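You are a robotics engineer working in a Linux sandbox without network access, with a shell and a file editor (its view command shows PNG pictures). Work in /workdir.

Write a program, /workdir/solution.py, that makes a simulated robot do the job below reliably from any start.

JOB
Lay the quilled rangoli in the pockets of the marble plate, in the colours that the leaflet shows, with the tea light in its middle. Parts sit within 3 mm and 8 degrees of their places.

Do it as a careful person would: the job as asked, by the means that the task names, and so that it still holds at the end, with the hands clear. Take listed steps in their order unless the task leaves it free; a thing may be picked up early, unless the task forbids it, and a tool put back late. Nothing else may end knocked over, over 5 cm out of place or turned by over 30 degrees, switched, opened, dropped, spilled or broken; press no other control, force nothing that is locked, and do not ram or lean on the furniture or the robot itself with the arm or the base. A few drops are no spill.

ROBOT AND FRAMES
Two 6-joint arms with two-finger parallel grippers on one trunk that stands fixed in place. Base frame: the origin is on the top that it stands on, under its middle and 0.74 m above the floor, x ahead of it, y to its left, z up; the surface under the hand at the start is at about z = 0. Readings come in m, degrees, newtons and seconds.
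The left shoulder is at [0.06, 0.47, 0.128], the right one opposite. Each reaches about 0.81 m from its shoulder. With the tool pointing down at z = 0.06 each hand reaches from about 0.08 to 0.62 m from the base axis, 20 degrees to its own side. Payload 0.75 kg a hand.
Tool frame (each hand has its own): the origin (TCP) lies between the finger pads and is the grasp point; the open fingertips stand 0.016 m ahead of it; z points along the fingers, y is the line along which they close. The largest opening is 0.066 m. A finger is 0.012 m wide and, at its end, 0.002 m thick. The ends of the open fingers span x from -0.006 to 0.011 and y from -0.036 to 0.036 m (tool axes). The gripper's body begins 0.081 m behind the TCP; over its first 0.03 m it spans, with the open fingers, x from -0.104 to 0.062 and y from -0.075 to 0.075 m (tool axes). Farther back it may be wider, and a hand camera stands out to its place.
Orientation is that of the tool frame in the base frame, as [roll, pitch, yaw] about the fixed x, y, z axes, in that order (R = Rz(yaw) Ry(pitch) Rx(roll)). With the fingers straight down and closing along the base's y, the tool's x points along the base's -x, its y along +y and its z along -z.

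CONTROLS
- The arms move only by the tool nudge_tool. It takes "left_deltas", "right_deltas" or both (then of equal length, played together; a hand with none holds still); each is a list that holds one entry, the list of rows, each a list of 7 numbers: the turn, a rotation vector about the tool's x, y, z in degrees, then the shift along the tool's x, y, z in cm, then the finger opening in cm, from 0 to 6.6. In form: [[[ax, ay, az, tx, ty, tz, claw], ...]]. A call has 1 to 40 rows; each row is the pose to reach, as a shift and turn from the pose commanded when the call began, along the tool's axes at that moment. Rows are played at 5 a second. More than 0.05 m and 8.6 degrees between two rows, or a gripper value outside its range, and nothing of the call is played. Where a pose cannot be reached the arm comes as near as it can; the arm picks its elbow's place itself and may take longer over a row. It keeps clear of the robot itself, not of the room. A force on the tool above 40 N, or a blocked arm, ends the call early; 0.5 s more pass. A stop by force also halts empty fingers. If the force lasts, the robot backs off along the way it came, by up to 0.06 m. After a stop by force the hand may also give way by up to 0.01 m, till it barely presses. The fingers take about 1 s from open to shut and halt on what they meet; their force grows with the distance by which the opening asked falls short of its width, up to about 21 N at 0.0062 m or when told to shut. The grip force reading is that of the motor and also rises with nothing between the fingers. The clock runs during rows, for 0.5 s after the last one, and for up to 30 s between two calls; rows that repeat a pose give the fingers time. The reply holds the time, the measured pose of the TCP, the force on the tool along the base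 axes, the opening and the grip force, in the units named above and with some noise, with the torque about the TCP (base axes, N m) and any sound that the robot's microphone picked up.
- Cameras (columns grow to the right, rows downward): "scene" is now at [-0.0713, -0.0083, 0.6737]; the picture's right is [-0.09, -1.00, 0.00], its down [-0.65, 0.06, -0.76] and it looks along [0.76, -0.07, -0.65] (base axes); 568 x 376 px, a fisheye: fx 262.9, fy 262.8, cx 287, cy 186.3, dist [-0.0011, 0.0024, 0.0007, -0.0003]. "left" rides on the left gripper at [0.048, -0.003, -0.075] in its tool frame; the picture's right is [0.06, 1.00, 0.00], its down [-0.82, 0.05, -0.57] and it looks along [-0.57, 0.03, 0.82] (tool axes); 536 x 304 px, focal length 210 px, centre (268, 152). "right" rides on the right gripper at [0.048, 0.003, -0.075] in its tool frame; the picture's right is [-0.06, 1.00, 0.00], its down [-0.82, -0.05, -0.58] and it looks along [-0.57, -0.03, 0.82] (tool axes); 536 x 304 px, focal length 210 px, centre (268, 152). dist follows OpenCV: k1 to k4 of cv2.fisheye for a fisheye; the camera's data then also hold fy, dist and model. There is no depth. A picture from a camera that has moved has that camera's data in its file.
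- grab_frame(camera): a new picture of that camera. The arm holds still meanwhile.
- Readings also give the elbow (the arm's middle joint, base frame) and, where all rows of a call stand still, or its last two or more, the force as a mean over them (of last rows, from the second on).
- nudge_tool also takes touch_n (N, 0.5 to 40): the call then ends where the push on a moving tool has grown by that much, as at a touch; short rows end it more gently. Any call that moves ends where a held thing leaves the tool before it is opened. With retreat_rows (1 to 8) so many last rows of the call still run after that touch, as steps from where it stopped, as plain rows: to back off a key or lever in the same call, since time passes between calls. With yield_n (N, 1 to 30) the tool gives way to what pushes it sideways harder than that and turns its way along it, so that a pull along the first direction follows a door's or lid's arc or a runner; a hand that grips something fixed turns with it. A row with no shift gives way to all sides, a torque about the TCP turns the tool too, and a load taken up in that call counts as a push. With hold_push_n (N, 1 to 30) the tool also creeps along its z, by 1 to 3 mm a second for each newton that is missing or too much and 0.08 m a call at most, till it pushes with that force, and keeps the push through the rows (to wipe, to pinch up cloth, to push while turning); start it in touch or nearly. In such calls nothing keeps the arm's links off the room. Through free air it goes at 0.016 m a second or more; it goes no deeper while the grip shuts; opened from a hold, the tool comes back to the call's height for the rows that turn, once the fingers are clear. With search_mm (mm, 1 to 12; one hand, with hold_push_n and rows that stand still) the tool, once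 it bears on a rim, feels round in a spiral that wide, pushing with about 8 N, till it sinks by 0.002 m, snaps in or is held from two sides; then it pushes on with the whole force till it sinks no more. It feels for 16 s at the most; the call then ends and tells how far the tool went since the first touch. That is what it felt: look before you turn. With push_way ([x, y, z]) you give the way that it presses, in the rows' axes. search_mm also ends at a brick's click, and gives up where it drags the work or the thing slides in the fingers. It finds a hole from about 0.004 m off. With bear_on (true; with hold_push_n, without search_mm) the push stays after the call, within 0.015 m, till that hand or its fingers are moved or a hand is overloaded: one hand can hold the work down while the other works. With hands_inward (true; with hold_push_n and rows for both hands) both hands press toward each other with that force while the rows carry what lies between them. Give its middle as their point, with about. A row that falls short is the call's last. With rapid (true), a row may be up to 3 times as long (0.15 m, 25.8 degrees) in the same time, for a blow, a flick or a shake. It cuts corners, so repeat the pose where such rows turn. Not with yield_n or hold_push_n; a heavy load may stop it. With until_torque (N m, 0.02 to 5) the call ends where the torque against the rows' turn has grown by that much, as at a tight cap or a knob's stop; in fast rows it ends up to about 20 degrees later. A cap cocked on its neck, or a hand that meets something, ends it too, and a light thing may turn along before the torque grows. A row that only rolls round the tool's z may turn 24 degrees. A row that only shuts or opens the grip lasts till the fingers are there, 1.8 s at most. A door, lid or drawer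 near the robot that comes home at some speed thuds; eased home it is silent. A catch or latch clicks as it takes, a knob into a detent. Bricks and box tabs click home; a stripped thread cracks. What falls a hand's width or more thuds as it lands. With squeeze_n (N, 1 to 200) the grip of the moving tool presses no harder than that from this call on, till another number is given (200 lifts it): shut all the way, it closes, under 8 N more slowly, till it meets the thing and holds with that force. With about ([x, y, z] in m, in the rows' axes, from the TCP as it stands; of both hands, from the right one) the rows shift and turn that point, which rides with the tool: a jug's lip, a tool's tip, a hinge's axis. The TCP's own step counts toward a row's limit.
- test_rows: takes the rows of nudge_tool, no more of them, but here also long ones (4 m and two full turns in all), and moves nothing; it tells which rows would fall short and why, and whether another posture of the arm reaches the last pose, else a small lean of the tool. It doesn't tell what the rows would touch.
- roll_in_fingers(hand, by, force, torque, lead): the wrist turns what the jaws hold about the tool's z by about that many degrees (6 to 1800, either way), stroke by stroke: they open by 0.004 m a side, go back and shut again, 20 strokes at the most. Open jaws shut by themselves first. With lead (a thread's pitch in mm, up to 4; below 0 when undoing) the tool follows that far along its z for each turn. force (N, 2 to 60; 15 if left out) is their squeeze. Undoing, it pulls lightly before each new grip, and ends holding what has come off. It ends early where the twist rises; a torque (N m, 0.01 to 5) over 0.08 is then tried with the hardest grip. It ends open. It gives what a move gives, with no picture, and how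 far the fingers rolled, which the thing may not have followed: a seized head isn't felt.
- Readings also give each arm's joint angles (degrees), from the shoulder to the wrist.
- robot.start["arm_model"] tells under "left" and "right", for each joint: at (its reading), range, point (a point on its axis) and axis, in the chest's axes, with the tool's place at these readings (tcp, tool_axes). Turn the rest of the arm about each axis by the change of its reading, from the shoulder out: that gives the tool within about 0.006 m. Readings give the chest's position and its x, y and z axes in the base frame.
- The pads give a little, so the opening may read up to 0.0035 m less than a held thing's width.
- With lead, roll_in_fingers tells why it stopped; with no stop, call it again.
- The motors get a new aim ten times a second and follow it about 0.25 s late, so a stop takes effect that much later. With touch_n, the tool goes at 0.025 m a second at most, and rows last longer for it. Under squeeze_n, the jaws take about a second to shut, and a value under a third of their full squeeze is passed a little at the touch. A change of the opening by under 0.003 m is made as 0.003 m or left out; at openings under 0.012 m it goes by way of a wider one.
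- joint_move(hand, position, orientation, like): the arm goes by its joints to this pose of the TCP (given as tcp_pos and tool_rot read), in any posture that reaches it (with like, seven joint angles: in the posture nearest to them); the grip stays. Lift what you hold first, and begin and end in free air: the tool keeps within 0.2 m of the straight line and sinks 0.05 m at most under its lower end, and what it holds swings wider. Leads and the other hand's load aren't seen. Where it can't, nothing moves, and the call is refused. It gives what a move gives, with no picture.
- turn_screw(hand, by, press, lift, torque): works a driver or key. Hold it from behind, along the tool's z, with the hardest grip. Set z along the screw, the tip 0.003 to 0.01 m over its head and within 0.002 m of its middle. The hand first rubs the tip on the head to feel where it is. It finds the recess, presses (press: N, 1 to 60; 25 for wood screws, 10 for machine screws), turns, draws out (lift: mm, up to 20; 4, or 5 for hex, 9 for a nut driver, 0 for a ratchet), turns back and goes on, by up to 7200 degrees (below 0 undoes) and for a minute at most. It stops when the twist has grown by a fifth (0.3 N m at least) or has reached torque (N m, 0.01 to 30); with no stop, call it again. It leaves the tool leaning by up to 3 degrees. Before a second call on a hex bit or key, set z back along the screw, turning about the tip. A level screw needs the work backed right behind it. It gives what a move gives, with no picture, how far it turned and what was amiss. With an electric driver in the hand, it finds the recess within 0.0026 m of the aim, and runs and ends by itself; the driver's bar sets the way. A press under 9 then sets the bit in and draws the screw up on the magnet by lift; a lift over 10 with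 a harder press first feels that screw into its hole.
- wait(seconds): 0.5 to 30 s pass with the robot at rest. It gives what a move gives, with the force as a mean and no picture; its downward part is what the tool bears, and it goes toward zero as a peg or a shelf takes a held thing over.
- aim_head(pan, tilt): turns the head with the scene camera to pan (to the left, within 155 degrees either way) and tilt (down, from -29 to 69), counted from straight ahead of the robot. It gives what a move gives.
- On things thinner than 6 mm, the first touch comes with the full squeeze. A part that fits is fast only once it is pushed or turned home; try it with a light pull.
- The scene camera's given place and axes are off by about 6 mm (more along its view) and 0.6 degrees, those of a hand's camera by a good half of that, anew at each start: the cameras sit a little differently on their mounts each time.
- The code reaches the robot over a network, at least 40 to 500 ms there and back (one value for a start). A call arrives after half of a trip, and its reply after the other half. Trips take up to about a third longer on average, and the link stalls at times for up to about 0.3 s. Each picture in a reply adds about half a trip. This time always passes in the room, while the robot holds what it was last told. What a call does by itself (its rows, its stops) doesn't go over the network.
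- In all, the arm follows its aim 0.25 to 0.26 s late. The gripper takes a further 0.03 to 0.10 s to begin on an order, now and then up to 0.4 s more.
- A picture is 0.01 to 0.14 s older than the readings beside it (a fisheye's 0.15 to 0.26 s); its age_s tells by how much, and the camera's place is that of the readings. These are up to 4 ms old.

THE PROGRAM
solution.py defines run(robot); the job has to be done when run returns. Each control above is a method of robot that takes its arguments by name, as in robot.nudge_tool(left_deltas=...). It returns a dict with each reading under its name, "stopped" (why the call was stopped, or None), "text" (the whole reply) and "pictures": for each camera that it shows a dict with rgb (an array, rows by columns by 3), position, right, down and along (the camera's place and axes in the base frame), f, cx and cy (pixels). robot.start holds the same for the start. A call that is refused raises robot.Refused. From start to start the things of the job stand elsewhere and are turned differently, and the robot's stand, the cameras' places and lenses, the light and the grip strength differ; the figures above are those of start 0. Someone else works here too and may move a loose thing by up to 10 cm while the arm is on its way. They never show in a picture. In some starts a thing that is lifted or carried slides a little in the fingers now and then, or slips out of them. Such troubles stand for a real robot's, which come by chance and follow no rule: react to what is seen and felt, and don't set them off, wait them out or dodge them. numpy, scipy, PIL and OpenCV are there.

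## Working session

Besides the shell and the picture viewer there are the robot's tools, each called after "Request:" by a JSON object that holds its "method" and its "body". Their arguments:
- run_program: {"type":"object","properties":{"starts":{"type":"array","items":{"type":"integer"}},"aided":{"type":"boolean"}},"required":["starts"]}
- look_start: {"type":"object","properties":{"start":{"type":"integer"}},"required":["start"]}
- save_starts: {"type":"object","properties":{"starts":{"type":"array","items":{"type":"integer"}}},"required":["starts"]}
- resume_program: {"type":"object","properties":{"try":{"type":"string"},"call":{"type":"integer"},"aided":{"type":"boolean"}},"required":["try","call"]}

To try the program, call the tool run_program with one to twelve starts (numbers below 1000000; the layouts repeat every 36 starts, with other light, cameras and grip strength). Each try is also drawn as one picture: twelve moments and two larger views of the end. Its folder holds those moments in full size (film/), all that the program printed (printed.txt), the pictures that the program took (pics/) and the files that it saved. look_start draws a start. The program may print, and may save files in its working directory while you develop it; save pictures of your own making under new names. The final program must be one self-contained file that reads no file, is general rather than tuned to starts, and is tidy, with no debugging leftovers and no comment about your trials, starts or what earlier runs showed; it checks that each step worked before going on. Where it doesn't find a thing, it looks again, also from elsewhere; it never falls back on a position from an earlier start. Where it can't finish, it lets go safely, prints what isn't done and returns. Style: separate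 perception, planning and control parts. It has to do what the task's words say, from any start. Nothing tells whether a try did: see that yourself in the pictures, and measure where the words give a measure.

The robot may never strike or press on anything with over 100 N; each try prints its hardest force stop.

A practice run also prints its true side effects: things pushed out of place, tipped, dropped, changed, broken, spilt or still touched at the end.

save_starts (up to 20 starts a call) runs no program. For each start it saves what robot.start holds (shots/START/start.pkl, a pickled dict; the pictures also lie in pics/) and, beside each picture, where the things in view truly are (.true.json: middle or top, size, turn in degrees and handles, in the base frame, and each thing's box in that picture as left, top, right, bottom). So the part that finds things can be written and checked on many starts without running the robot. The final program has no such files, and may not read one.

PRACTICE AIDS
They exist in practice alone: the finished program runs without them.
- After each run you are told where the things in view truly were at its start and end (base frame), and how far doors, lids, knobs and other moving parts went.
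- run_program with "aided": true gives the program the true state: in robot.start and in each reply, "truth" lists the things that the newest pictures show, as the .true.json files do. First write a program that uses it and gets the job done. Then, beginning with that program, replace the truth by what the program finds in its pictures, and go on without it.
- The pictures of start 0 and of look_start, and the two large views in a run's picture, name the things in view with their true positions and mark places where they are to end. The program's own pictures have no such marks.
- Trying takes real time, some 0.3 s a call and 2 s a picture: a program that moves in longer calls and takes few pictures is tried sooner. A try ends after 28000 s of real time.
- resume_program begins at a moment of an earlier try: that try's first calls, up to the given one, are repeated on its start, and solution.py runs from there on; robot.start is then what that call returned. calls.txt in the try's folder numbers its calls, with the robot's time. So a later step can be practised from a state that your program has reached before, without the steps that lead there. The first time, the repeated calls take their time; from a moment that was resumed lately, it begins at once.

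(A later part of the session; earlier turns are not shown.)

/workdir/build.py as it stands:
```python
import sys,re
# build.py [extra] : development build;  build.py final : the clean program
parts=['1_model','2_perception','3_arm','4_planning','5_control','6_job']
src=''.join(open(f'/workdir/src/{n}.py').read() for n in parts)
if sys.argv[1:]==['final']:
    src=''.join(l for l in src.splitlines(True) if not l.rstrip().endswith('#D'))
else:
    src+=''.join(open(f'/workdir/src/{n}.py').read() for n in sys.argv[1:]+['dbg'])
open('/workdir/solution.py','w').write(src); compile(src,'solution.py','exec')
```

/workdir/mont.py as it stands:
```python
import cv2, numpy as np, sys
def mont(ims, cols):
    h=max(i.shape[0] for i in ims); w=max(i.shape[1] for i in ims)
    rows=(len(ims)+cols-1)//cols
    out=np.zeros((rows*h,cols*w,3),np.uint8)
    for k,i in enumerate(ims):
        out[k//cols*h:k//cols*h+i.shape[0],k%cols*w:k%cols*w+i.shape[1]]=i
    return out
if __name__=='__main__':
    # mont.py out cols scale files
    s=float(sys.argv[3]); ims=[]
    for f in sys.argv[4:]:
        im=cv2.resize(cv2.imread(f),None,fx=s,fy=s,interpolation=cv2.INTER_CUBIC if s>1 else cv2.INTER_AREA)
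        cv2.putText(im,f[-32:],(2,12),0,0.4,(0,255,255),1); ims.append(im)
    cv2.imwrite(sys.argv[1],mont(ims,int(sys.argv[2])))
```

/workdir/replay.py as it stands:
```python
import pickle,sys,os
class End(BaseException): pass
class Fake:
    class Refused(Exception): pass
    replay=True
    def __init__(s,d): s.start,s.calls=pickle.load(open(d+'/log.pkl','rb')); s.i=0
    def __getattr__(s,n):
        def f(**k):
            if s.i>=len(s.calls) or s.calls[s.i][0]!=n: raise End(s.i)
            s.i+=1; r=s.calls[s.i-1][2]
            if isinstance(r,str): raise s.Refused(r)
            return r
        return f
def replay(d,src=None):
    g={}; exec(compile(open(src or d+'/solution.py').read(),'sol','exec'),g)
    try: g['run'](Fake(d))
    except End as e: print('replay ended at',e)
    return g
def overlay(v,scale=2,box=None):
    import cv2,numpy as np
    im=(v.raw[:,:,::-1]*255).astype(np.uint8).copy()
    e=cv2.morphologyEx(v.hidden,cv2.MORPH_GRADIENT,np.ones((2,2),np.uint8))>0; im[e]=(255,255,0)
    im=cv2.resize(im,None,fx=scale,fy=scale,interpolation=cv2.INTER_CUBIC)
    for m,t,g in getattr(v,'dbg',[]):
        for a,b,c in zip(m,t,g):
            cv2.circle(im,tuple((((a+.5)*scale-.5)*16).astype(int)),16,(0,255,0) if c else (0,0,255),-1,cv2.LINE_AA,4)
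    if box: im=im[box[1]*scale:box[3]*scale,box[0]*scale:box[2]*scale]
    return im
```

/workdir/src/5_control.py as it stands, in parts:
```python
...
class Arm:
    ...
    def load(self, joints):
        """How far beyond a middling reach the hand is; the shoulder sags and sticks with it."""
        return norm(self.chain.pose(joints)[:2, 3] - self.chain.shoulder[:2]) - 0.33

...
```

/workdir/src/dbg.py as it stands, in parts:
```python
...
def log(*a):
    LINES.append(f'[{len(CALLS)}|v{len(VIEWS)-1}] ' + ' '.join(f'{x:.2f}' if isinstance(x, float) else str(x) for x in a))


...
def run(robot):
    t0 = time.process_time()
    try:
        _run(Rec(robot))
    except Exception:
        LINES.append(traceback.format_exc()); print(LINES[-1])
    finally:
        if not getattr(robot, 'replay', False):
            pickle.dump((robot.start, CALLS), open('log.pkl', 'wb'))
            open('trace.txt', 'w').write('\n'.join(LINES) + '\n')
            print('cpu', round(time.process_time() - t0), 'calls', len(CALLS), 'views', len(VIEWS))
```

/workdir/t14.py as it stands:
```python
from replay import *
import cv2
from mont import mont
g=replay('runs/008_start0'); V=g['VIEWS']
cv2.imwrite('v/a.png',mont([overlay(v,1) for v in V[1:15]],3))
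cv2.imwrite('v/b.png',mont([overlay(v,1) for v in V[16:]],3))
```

View /workdir/v/a.png

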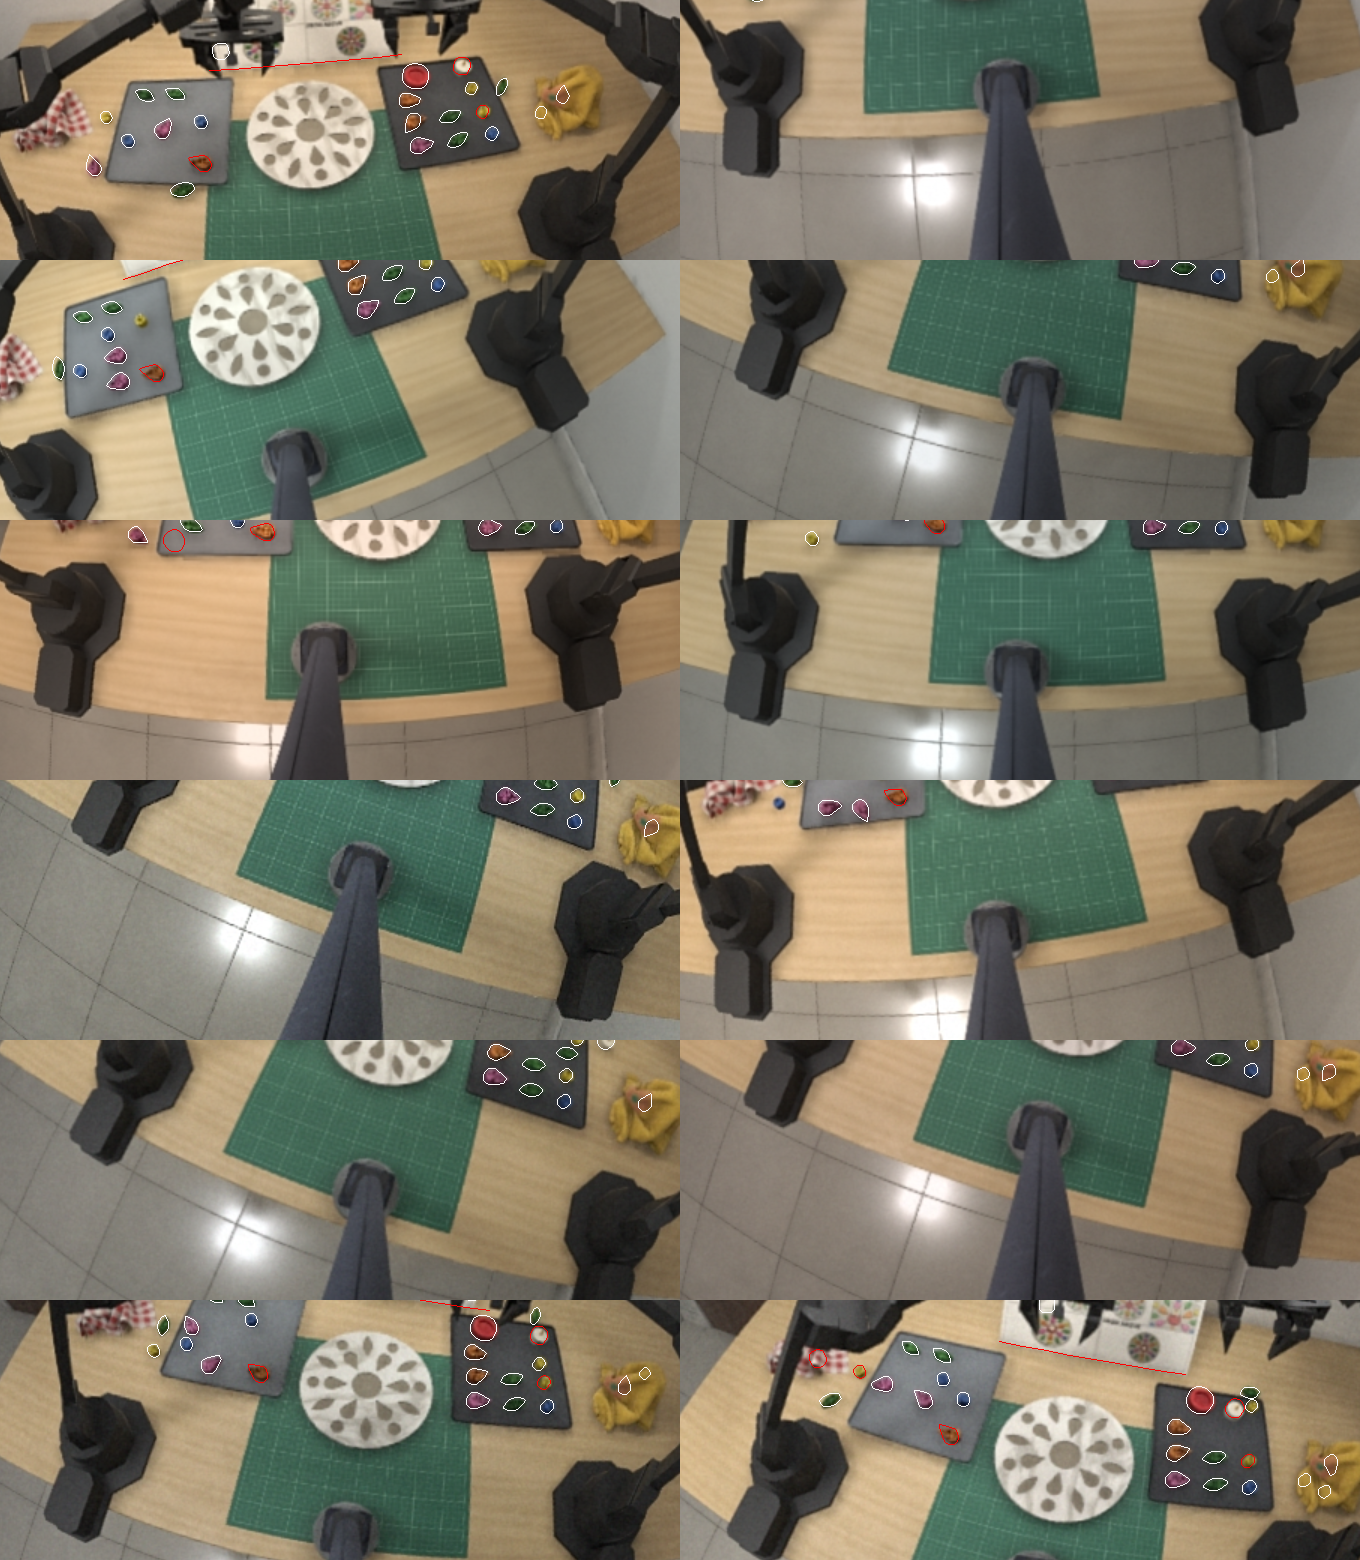

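View /workdir/v/b.png

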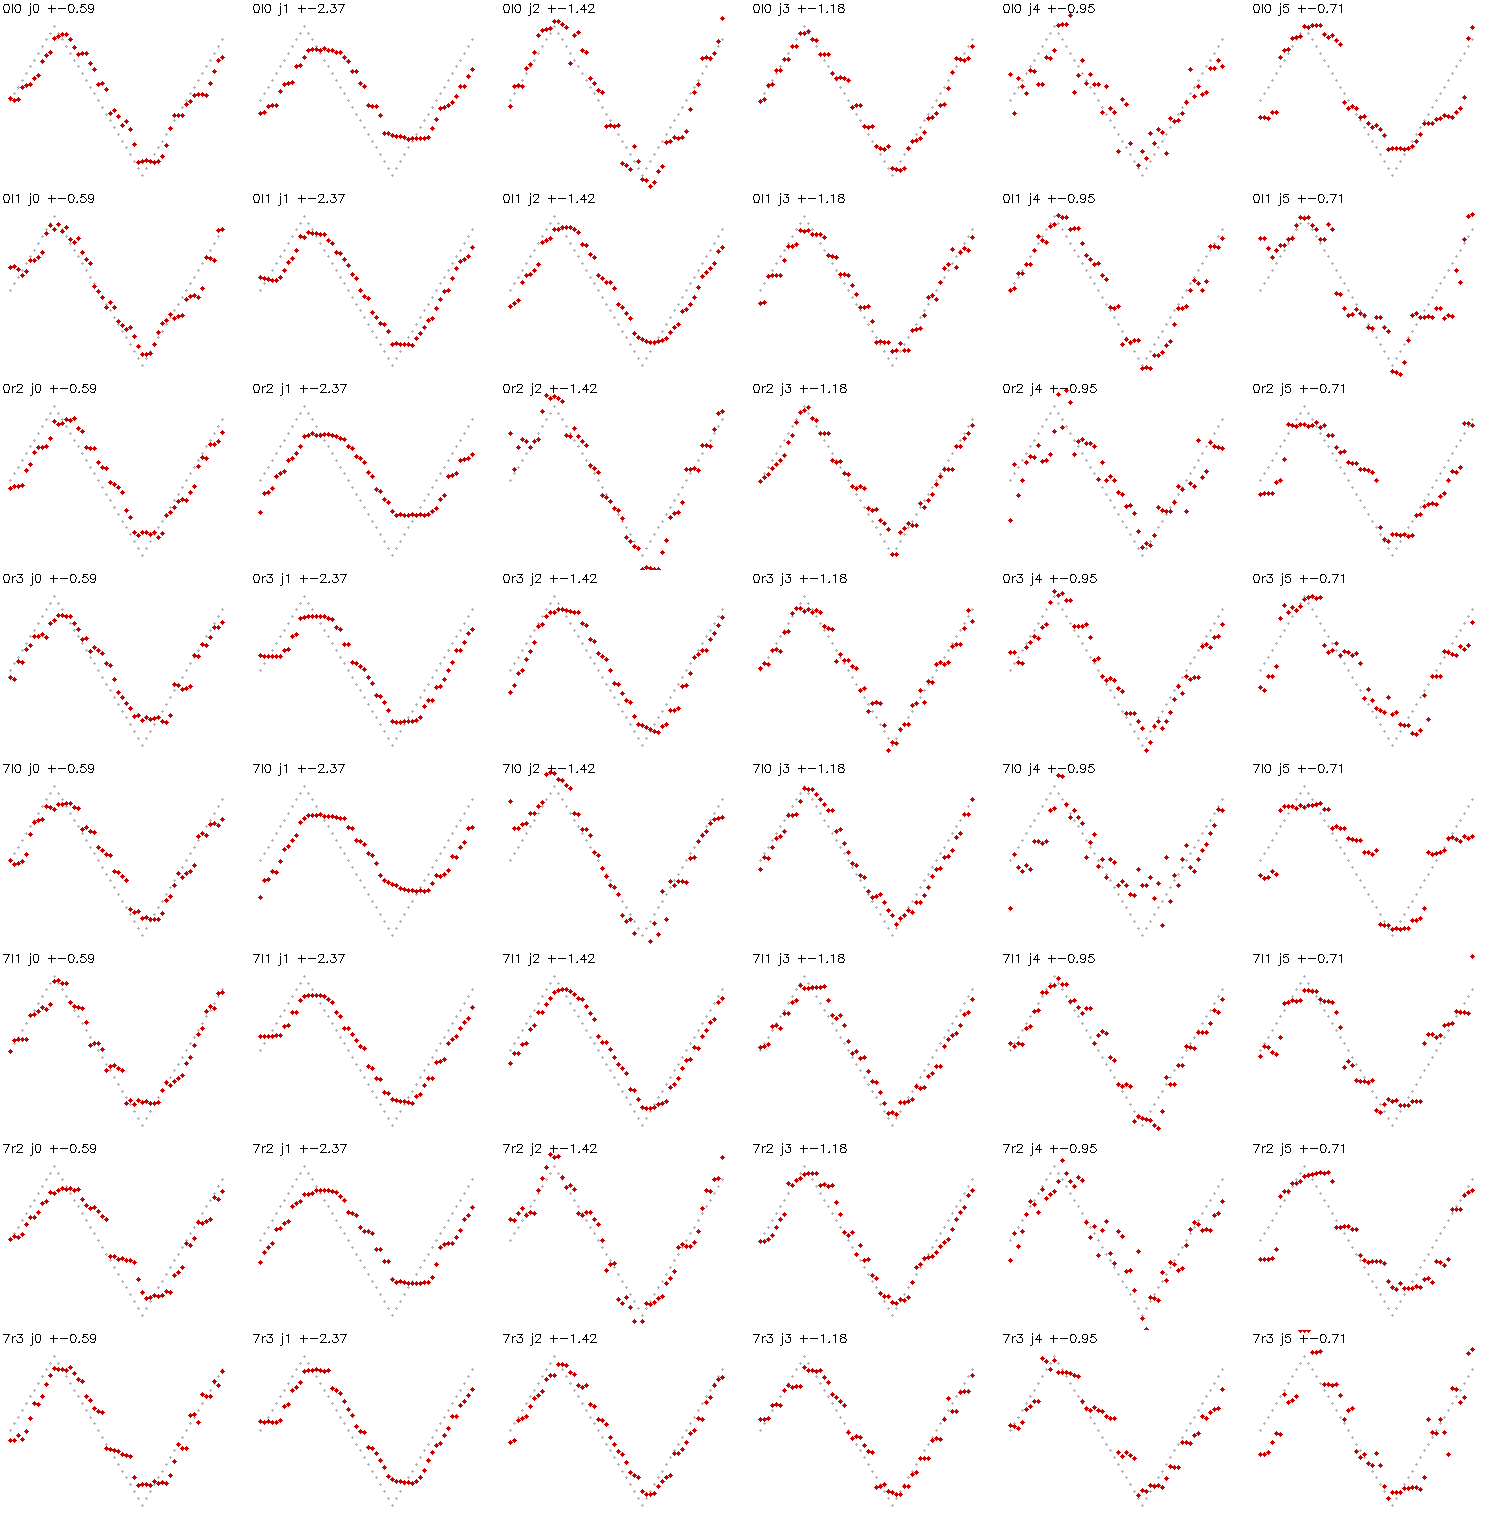

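```bash
cd /workdir; sed -i "s/if not getattr(robot, 'replay', False):/if type(robot).__name__ != 'Fake':/" src/dbg.py; python3 build.py exp1; rm v/*.png
```

```text
(no output)
```

Request:
{"method": "run_program", "body": {"starts": [0,14]}}

```text
start 0: the program ran to its end; ended at 205 s after 80 calls; force stops 0; side effects: none; picture: runs/009_start0/film.png
truly, at the start (base frame, m): marble rangoli plate middle [0.337, -0.006, 0.007], turned -83.0 degrees; large quilled petal middle [0.354, 0.296, 0.012], turned 151.0 degrees; large quilled leaf middle [0.216, 0.24, 0.008], turned -62.0 degrees; large quilled coil middle [0.323, 0.374, 0.012], turned -95.0 degrees; large quilled petal middle [0.274, 0.209, 0.012], turned -93.0 degrees; large quilled leaf middle [0.446, 0.285, 0.012], turned -93.0 degrees; large quilled coil middle [0.385, 0.447, 0.008], turned -136.0 degrees; large quilled petal middle [0.262, 0.446, 0.008], turned -177.0 degrees; large quilled leaf middle [0.446, 0.361, 0.012], turned 83.0 degrees; large quilled coil middle [0.37, 0.216, 0.012], turned -20.0 degrees; large quilled petal middle [0.331, -0.219, 0.012], turned 101.0 degrees; large quilled leaf middle [0.274, -0.295, 0.012], turned -80.0 degrees; large quilled coil middle [0.331, -0.371, 0.012], turned -90.0 degrees; large quilled petal middle [0.274, -0.219, 0.012], turned 95.0 degrees; large quilled leaf middle [0.331, -0.295, 0.012], turned -88.0 degrees; large quilled coil middle [0.274, -0.371, 0.012], turned -96.0 degrees
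truly, at the end (base frame, m): marble rangoli plate middle [0.337, -0.006, 0.007], turned -83.0 degrees; large quilled petal middle [0.354, 0.296, 0.012], turned 151.0 degrees; large quilled leaf middle [0.216, 0.24, 0.008], turned -62.0 degrees; large quilled coil middle [0.323, 0.374, 0.012], turned -95.0 degrees; large quilled petal middle [0.274, 0.209, 0.012], turned -93.0 degrees; large quilled leaf middle [0.446, 0.285, 0.012], turned -93.0 degrees; large quilled coil middle [0.385, 0.447, 0.008], turned -136.0 degrees; large quilled petal middle [0.262, 0.446, 0.008], turned -177.0 degrees; large quilled leaf middle [0.446, 0.361, 0.012], turned 83.0 degrees; large quilled coil middle [0.37, 0.216, 0.012], turned -20.0 degrees; large quilled petal middle [0.331, -0.219, 0.012], turned 101.0 degrees; large quilled leaf middle [0.274, -0.295, 0.012], turned -80.0 degrees; large quilled coil middle [0.331, -0.371, 0.012], turned -90.0 degrees; large quilled petal middle [0.274, -0.219, 0.012], turned 95.0 degrees; large quilled leaf middle [0.331, -0.295, 0.012], turned -88.0 degrees; large quilled coil middle [0.274, -0.371, 0.012], turned -96.0 degrees
cpu 14 calls 80 views 34

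start 14: the program ran to its end; ended at 150 s after 69 calls; force stops 0; side effects: none; picture: runs/009_start14/film.png
truly, at the start (base frame, m): marble rangoli plate middle [0.36, 0.102, 0.007], turned -91.0 degrees; large quilled petal middle [0.32, 0.555, 0.008], turned 172.0 degrees; large quilled leaf middle [0.303, 0.467, 0.012], turned 64.0 degrees; large quilled coil middle [0.345, 0.332, 0.012], turned 71.0 degrees; large quilled petal middle [0.274, 0.309, 0.012], turned -93.0 degrees; large quilled leaf middle [0.446, 0.385, 0.012], turned -93.0 degrees; large quilled coil middle [0.273, 0.402, 0.012], turned -44.0 degrees; large quilled petal middle [0.214, 0.386, 0.008], turned 77.0 degrees; large quilled leaf middle [0.446, 0.461, 0.012], turned 83.0 degrees; large quilled coil middle [0.21, 0.546, 0.008], turned -36.0 degrees; large quilled petal middle [0.331, -0.119, 0.012], turned 101.0 degrees; large quilled leaf middle [0.274, -0.195, 0.012], turned -80.0 degrees; large quilled coil middle [0.331, -0.271, 0.012], turned -90.0 degrees; large quilled petal middle [0.274, -0.119, 0.012], turned 95.0 degrees; large quilled leaf middle [0.331, -0.195, 0.012], turned -88.0 degrees; large quilled coil middle [0.274, -0.271, 0.012], turned -96.0 degrees
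truly, at the end (base frame, m): marble rangoli plate middle [0.36, 0.102, 0.007], turned -91.0 degrees; large quilled petal middle [0.32, 0.555, 0.008], turned 172.0 degrees; large quilled leaf middle [0.303, 0.467, 0.012], turned 64.0 degrees; large quilled coil middle [0.345, 0.332, 0.012], turned 71.0 degrees; large quilled petal middle [0.274, 0.309, 0.012], turned -93.0 degrees; large quilled leaf middle [0.446, 0.385, 0.012], turned -93.0 degrees; large quilled coil middle [0.273, 0.402, 0.012], turned -44.0 degrees; large quilled petal middle [0.214, 0.386, 0.008], turned 77.0 degrees; large quilled leaf middle [0.446, 0.461, 0.012], turned 83.0 degrees; large quilled coil middle [0.21, 0.546, 0.008], turned -36.0 degrees; large quilled petal middle [0.331, -0.119, 0.012], turned 101.0 degrees; large quilled leaf middle [0.274, -0.195, 0.012], turned -80.0 degrees; large quilled coil middle [0.331, -0.271, 0.012], turned -90.0 degrees; large quilled petal middle [0.274, -0.119, 0.012], turned 95.0 degrees; large quilled leaf middle [0.331, -0.195, 0.012], turned -88.0 degrees; large quilled coil middle [0.274, -0.271, 0.012], turned -96.0 degrees
Traceback (most recent call last):
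  File "solution.py", line 1028, in run
    _run(Rec(robot))
    ~~~~^^^^^^^^^^^^
  File "solution.py", line 989, in run
    job.travel(arm, job.planner.viewpoint(arm.hand, p.pose[:3, 3] + [0, 0, .01], d, yaw * DEG, lean * DEG), rest=4)
    ~~~~~~~~~~^^^^^^^^^^^^^^^^^^^^^^^^^^^^^^^^^^^^^^^^^^^^^^^^^^^^^^^^^^^^^^^^^^^^^^^^^^^^^^^^^^^^^^^^^^^^^^^^^^^^^
  File "solution.py", line 902, in travel
    arm.follow(self.planner.route(arm.hand, arm.joints, goal), rest)
    ~~~~~~~~~~^^^^^^^^^^^^^^^^^^^^^^^^^^^^^^^^^^^^^^^^^^^^^^^^^^^^^^
  File "solution.py", line 799, in follow
    self.play(aims[1:] + [aims[-1]] * rest, **options)
    ~~~~~~~~~^^^^^^^^^^^^^^^^^^^^^^^^^^^^^^^^^^^^^^^^^
  File "solution.py", line 831, in play
    raise Interrupted(reply["stopped"])
<run_path>.Interrupted: stopped in row 29 (right hand): the arm was blocked (hand on something outside); the commanded pose is now the measured one

cpu 13 calls 69 views 29
```

```bash
cd /workdir; for s in 0 14; do cat runs/009_start$s/printed.txt | tail -3; grep -v survey runs/009_start$s/trace.txt | head -16; done; grep -E 'survey|close' runs/009_start0/trace.txt; sed -i s/008/009/ t14.py; python3 t14.py
```

```text
cpu 14 calls 80 views 34
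[9|v1] sight left 590 1.00 [-11.79  10.3   -2.34   0.26   2.96  -2.47]
[11|v2] sight left 565 1.00 [-0.61 -3.3   1.47 -0.02  0.33  0.01]
[13|v3] sight left 471 1.00 [ 1.26 -0.36 -0.04  0.02 -0.07  0.12]
[15|v4] sight left 541 0.99 [ 0.44 -0.12 -0.08  0.1  -0.2  -0.03]
[17|v5] sight left 510 1.00 [ 0.38 -0.11  0.18 -0.06  0.12  0.01]
[19|v6] sight left 276 1.00 [-0.24 -0.46  1.36  0.08  0.02  0.02]
[21|v7] sight left 780 1.00 [ 0.6   0.4   0.78  0.06 -0.03  0.09]
[24|v8] sight right 595 1.00 [-12.4    4.19   8.43   1.42  -0.23   3.46]
[26|v9] sight right 562 1.00 [ 1.98 -1.65  0.01 -0.57  0.09 -0.02]
[28|v10] sight right 456 1.00 [ 0.94 -2.86  0.07 -0.05 -0.06 -0.12]
[30|v11] sight right 450 1.00 [ 0.37  0.44 -0.28 -0.25 -0.11  0.06]
[32|v12] sight right 529 1.00 [-0.62  0.16 -0.23  0.16 -0.19  0.03]
[34|v13] sight right 286 1.00 [ 1.57 -0.67  0.36  0.07 -0.14 -0.03]
[36|v14] sight right 779 1.00 [ 0.72 -0.86 -0.01  0.01 -0.04 -0.04]
[36|v14] calib 0.77 [336.91  -6.54  14.     0.     0.     6.56] [ 0.65  0.24 -0.36 -1.18 -0.43  0.7   0.24  1.08 -0.11  0.2  -0.33 -0.4 ] [-0.16 -0.07  0.11 -0.12  0.34  1.37  0.12 -0.09  3.03  0.64 -0.93 -0.41]
[57|v23] holder [ 443.75 -245.      2.      0.      0.      0.  ] 0.92
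<run_path>.Interrupted: stopped in row 29 (right hand): the arm was blocked (hand on something outside); the commanded pose is now the measured one

cpu 13 calls 69 views 29
[9|v1] sight left 591 1.00 [-14.9   -0.32   4.24  -0.8    2.27   1.51]
[11|v2] sight left 566 1.00 [ 0.34 -1.75 -0.75  0.09 -0.44  0.12]
[13|v3] sight left 445 1.00 [-1.03 -0.7   0.39  0.33 -0.04 -0.02]
[15|v4] sight left 461 1.00 [ 0.36 -0.76  1.15 -0.21  0.32 -0.  ]
[17|v5] sight left 534 1.00 [ 0.01  0.26 -0.33 -0.17  0.01  0.03]
[19|v6] sight left 527 1.00 [-0.22  0.05 -0.23 -0.12  0.01 -0.02]
[21|v7] sight left 727 1.00 [-0.45 -0.63 -0.23 -0.03  0.03 -0.05]
[24|v8] sight right 616 1.00 [-9.57 -2.06 -1.38  0.25  0.65  0.41]
[26|v9] sight right 528 0.97 [ 4.54 -2.55  0.86  0.19 -0.2  -0.04]
[28|v10] sight right 494 1.00 [-1.02  0.69 -0.18 -0.04  0.2   0.1 ]
[30|v11] sight right 220 0.99 [-0.08 -0.43 -0.35 -0.09  0.07  0.1 ]
[32|v12] sight right 415 1.00 [ 0.19 -0.    0.08  0.12 -0.02  0.04]
[34|v13] sight right 78 0.29 [-59.64 -37.12 -15.55   4.97   8.91  11.09]
[36|v14] sight right 777 1.00 [ 0.28  0.66  0.83  0.05 -0.02  0.  ]
[36|v14] calib 0.50 [361.41 102.28  14.     0.     0.    -1.25] [ 0.26 -0.03  0.16 -0.67 -0.54 -0.04 -0.45  0.11  1.33  0.16  0.85  0.67] [ 0.05  0.12 -0.13 -0.25 -0.01  0.2  -0.74  1.15 -0.31 -0.09 -0.15  0.03]
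[57|v23] holder [ 450.   -146.25    2.      0.      0.      0.  ] 0.86
[42|v16] survey [ 227.11  251.49  214.42    0.2  -164.06   -0.22] [-0.12  0.5   0.73 -0.17 -0.18 -0.08]
[44|v17] survey [ 444.1   249.16  216.88   21.11 -162.91    3.08] [ 0.08  0.99  0.54 -0.17  0.02 -0.07]
[46|v18] survey [ 467.54  480.57  214.42    0.56 -164.22    0.49] [-0.16  1.14  0.09  0.22 -0.01  0.13]
[48|v19] survey [ 244.99  500.29  213.51   -0.3  -163.74    0.11] [-0.18  0.45  0.21  0.24  0.01 -0.06]
[51|v20] survey [ 226.48 -252.06  215.32   -0.44 -164.2     0.14] [-0.04  0.4   0.74 -0.39 -0.1  -0.03]
[53|v21] survey [ 444.72 -248.6   215.95    0.19 -164.09   -0.5 ] [ 0.06  0.8   0.99 -0.04 -0.33 -0.03]
[55|v22] survey [ 467.45 -480.03  214.61   -0.41 -163.8    -0.14] [0.02 1.2  0.18 0.1  0.15 0.22]
[57|v23] survey [ 246.01 -500.31  214.31    0.01 -164.11   -0.18] [-0.19  0.28  0.23  0.28  0.01  0.03]
[59|v24] close [ 438.21 -257.65   82.35   -0.46  179.92   -0.61] [ 0.07  0.99  0.49 -0.1   0.15  0.15]
[61|v25] close [ 447.84 -260.43   71.11 -113.32  113.37   24.58] [ 0.01  0.98  0.21 -0.2   0.05  0.24]
[64|v26] close [ 440.57 -227.06   68.64  113.81  114.03  -25.4 ] [ 0.01  0.91  0.59  0.43 -0.06  0.07]
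[66|v27] close [ 425.28 -244.79   70.03   -0.39  149.48   -0.49] [ 0.01  0.97  0.18 -0.4   0.15  0.35]
[68|v28] close [ 445.78 -266.72   55.69  -21.07 -162.45   -3.3 ] [ 0.07  1.09  0.34 -0.05  0.05  0.04]
[70|v29] close [432.24 -38.28  83.26   0.07 179.94   0.1 ] [-0.09  1.41  0.34 -0.    0.16 -0.1 ]
[72|v30] close [462.53  45.28  69.56 -96.57 126.03  21.17] [ 0.13  1.63  0.61 -0.23 -0.1   0.16]
[75|v31] close [408.92 -73.75  68.44  96.74 126.23 -21.64] [ 0.13  1.12  0.81  0.06 -0.2   0.16]
[77|v32] close [451.48  56.35  71.61 -19.56 148.93   5.13] [ 0.13  1.9   0.07  0.09  0.48 -0.31]
[79|v33] close [ 386.7  -176.06   54.06   -0.7  -164.26    0.3 ] [-0.03  1.31  0.09 -0.19 -0.02  0.03]
```

View /workdir/v/b.png

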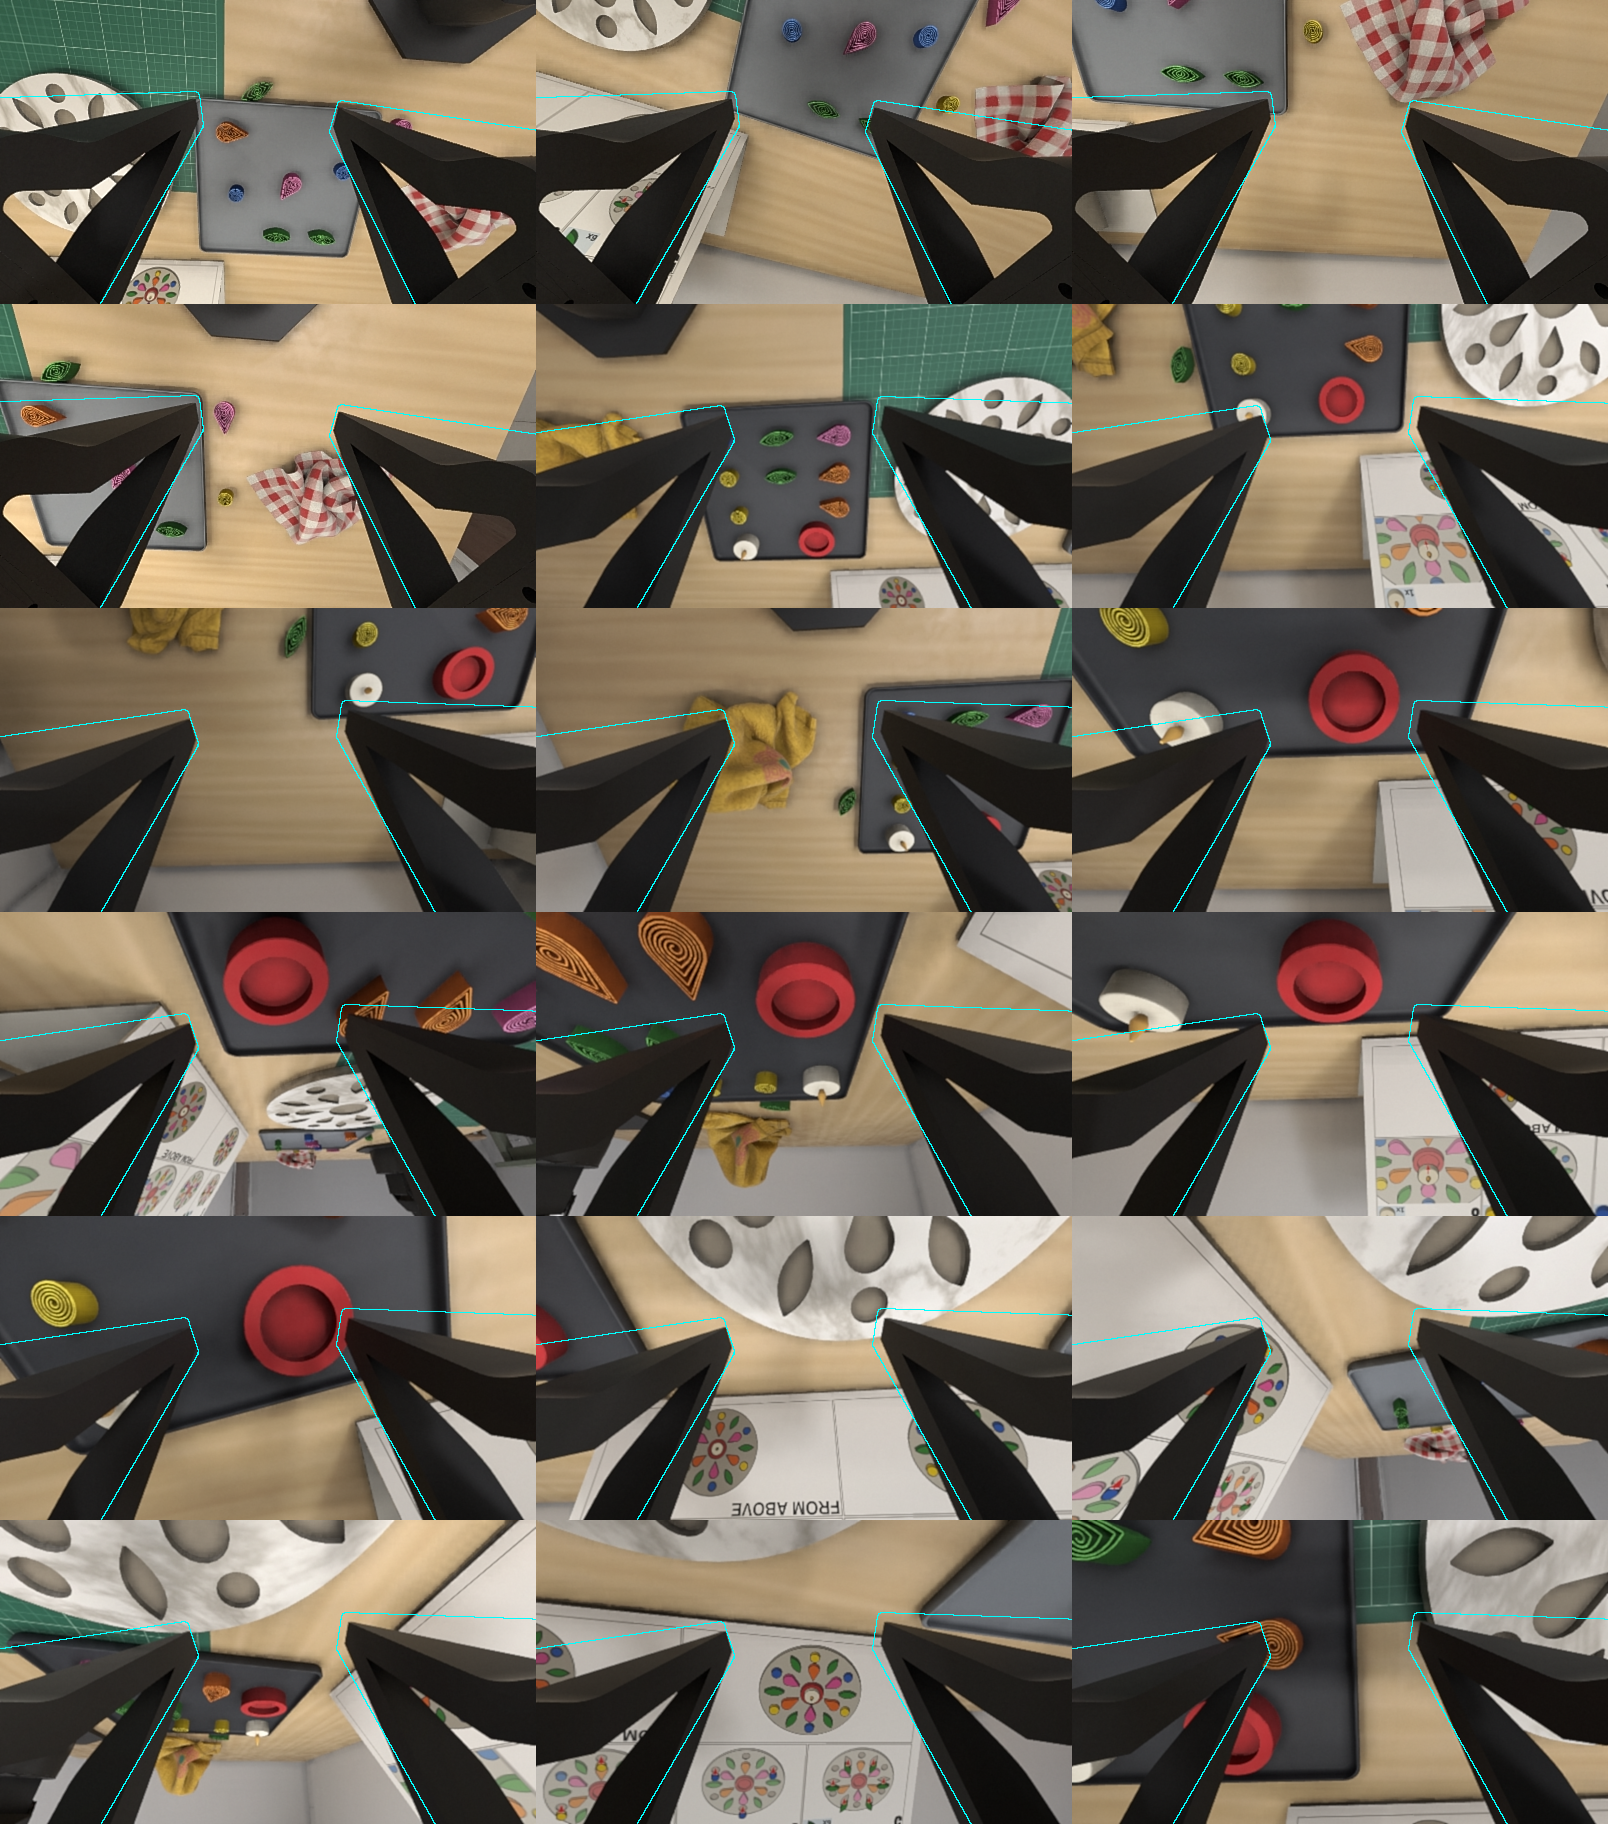

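```bash
cd /workdir; tail -22 runs/009_start14/trace.txt | head -8; python3 - <<'E'
import pickle
s,c=pickle.load(open('runs/009_start14/log.pkl','rb'))
print(c[-1][2]['text']); print(c[-3][2]['right_tcp_pos'])
print([x[2]['text'] for x in c if x[0]=='joint_move'][0][:900])
E
ls runs/009_start14/film; python3 mont.py v/c.png 2 1.2 runs/009_start14/film/*1[01]*.png
```

```text
[64|v26] close [ 448.74 -129.05   70.61  114.09  113.11  -24.75] [ 0.08  0.94  0.95  0.27 -0.36  0.13]
[66|v27] close [ 431.62 -145.38   70.95    0.72  149.87   -0.36] [-0.03  1.28 -0.22  0.25  0.6   0.18]
[68|v28] close [ 443.6  -194.82   53.8   -21.48 -163.18   -2.68] [-0.03  1.01  0.59 -0.24 -0.31  0.03]
[68|v28] tea light [ 117.5  -758.75    2.      0.      0.      0.  ] 0.58
[69|v28] STOPPED stopped in row 29 (right hand): the arm was blocked (hand on something outside); the commanded pose is now the measured one
Traceback (most recent call last):
  File "solution.py", line 1028, in run
    _run(Rec(robot))
time_s: 150.3
left_tcp_pos: [0.2682, 0.444, 0.2364]
left_tool_rot: [-178.5, -0.7, -179.5]
left_ft_force: [0.6, -1.0, 0.3]
left_ft_torque: [0.0, 0.03, 0.0]
left_grip_width: 0.0659
left_gripper_force: 0.1
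left_joint angles: [5.6, -27.9, 0.0, 115.0, 1.5, 93.5, 6.2]
left_elbow: [-0.027, 0.4781, 0.4211]
right_tcp_pos: [0.2864, -0.7065, 0.0836]
right_tool_rot: [175.3, 1.7, -171.8]
right_ft_force: [-4.0, 4.0, -1.4]
right_ft_torque: [-0.18, -0.13, 0.04]
right_grip_width: 0.0659
right_gripper_force: 0.1
right_joint angles: [-48.6, 2.7, 0.0, 115.7, 4.4, 64.7, -59.0]
right_elbow: [0.1083, -0.5251, 0.425]
right joints allow a turn about the tool's z of: [230.0, -110.0]
chest position: [-0.0001, -0.0001, 0.1281]
chest axes: [[1.0, -0.0004, 0.0], [0.0004, 1.0, 0.0], [0.0, 0.0, 1.0]]
head pan, tilt: [0.1, 55.1]
stops so far: 1
stopped in row 29 (right hand): the arm was blocked (hand on something outside); the commanded pose is now the measured one
[0.4428, -0.1941, 0.0552]
time_s: 4.9
left_tcp_pos: [0.2733, 0.4463, 0.226]
left_tool_rot: [-179.9, -0.2, 179.9]
left_ft_force: [5.0, 0.1, 4.1]
left_ft_torque: [-0.08, 0.19, -0.02]
left_grip_width: 0.0659
left_gripper_force: 0.0
left_joint angles: [6.2, -27.3, 0.0, 116.6, 0.1, 91.0, 6.1]
left_elbow: [-0.0241, 0.479, 0.4221]
right_tcp_pos: [0.3431, -0.0799, 0.2095]
right_tool_rot: [-179.3, -0.6, -179.8]
right_ft_force: [2.8, 3.7, 2.1]
right_ft_torque: [-0.17, 0.0, 0.0]
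right_grip_width: 0.0659
right_gripper_force: 0.1
right_joint angles: [54.0, 26.7, 0.0, 55.6, 0.1, 98.6, 53.7]
right_elbow: [0.171, -0.3182, 0.369]
chest position: [-0.0, -0.0, 0.1281]
chest axes: [[1.0, 0.0, 0.0], [0.0, 1.0, 0.0], [0.0, 0.0, 1.0]]
head pan, tilt: [16.3, 37.4]
00_0s.png
01_14s.png
02_28s.png
03_44s.png
04_59s.png
05_76s.png
06_84s.png
07_92s.png
08_107s.png
09_120s.png
10_139s.png
11_150s.png
```

```bash
cd /workdir; python3 mont.py v/c.png 2 1.2 runs/009_start14/film/11*.png $(ls runs/009_start14/pics/*scene.png | tail -1) runs/009_start0/pics/*_scene.png
```

```text
(no output)
```

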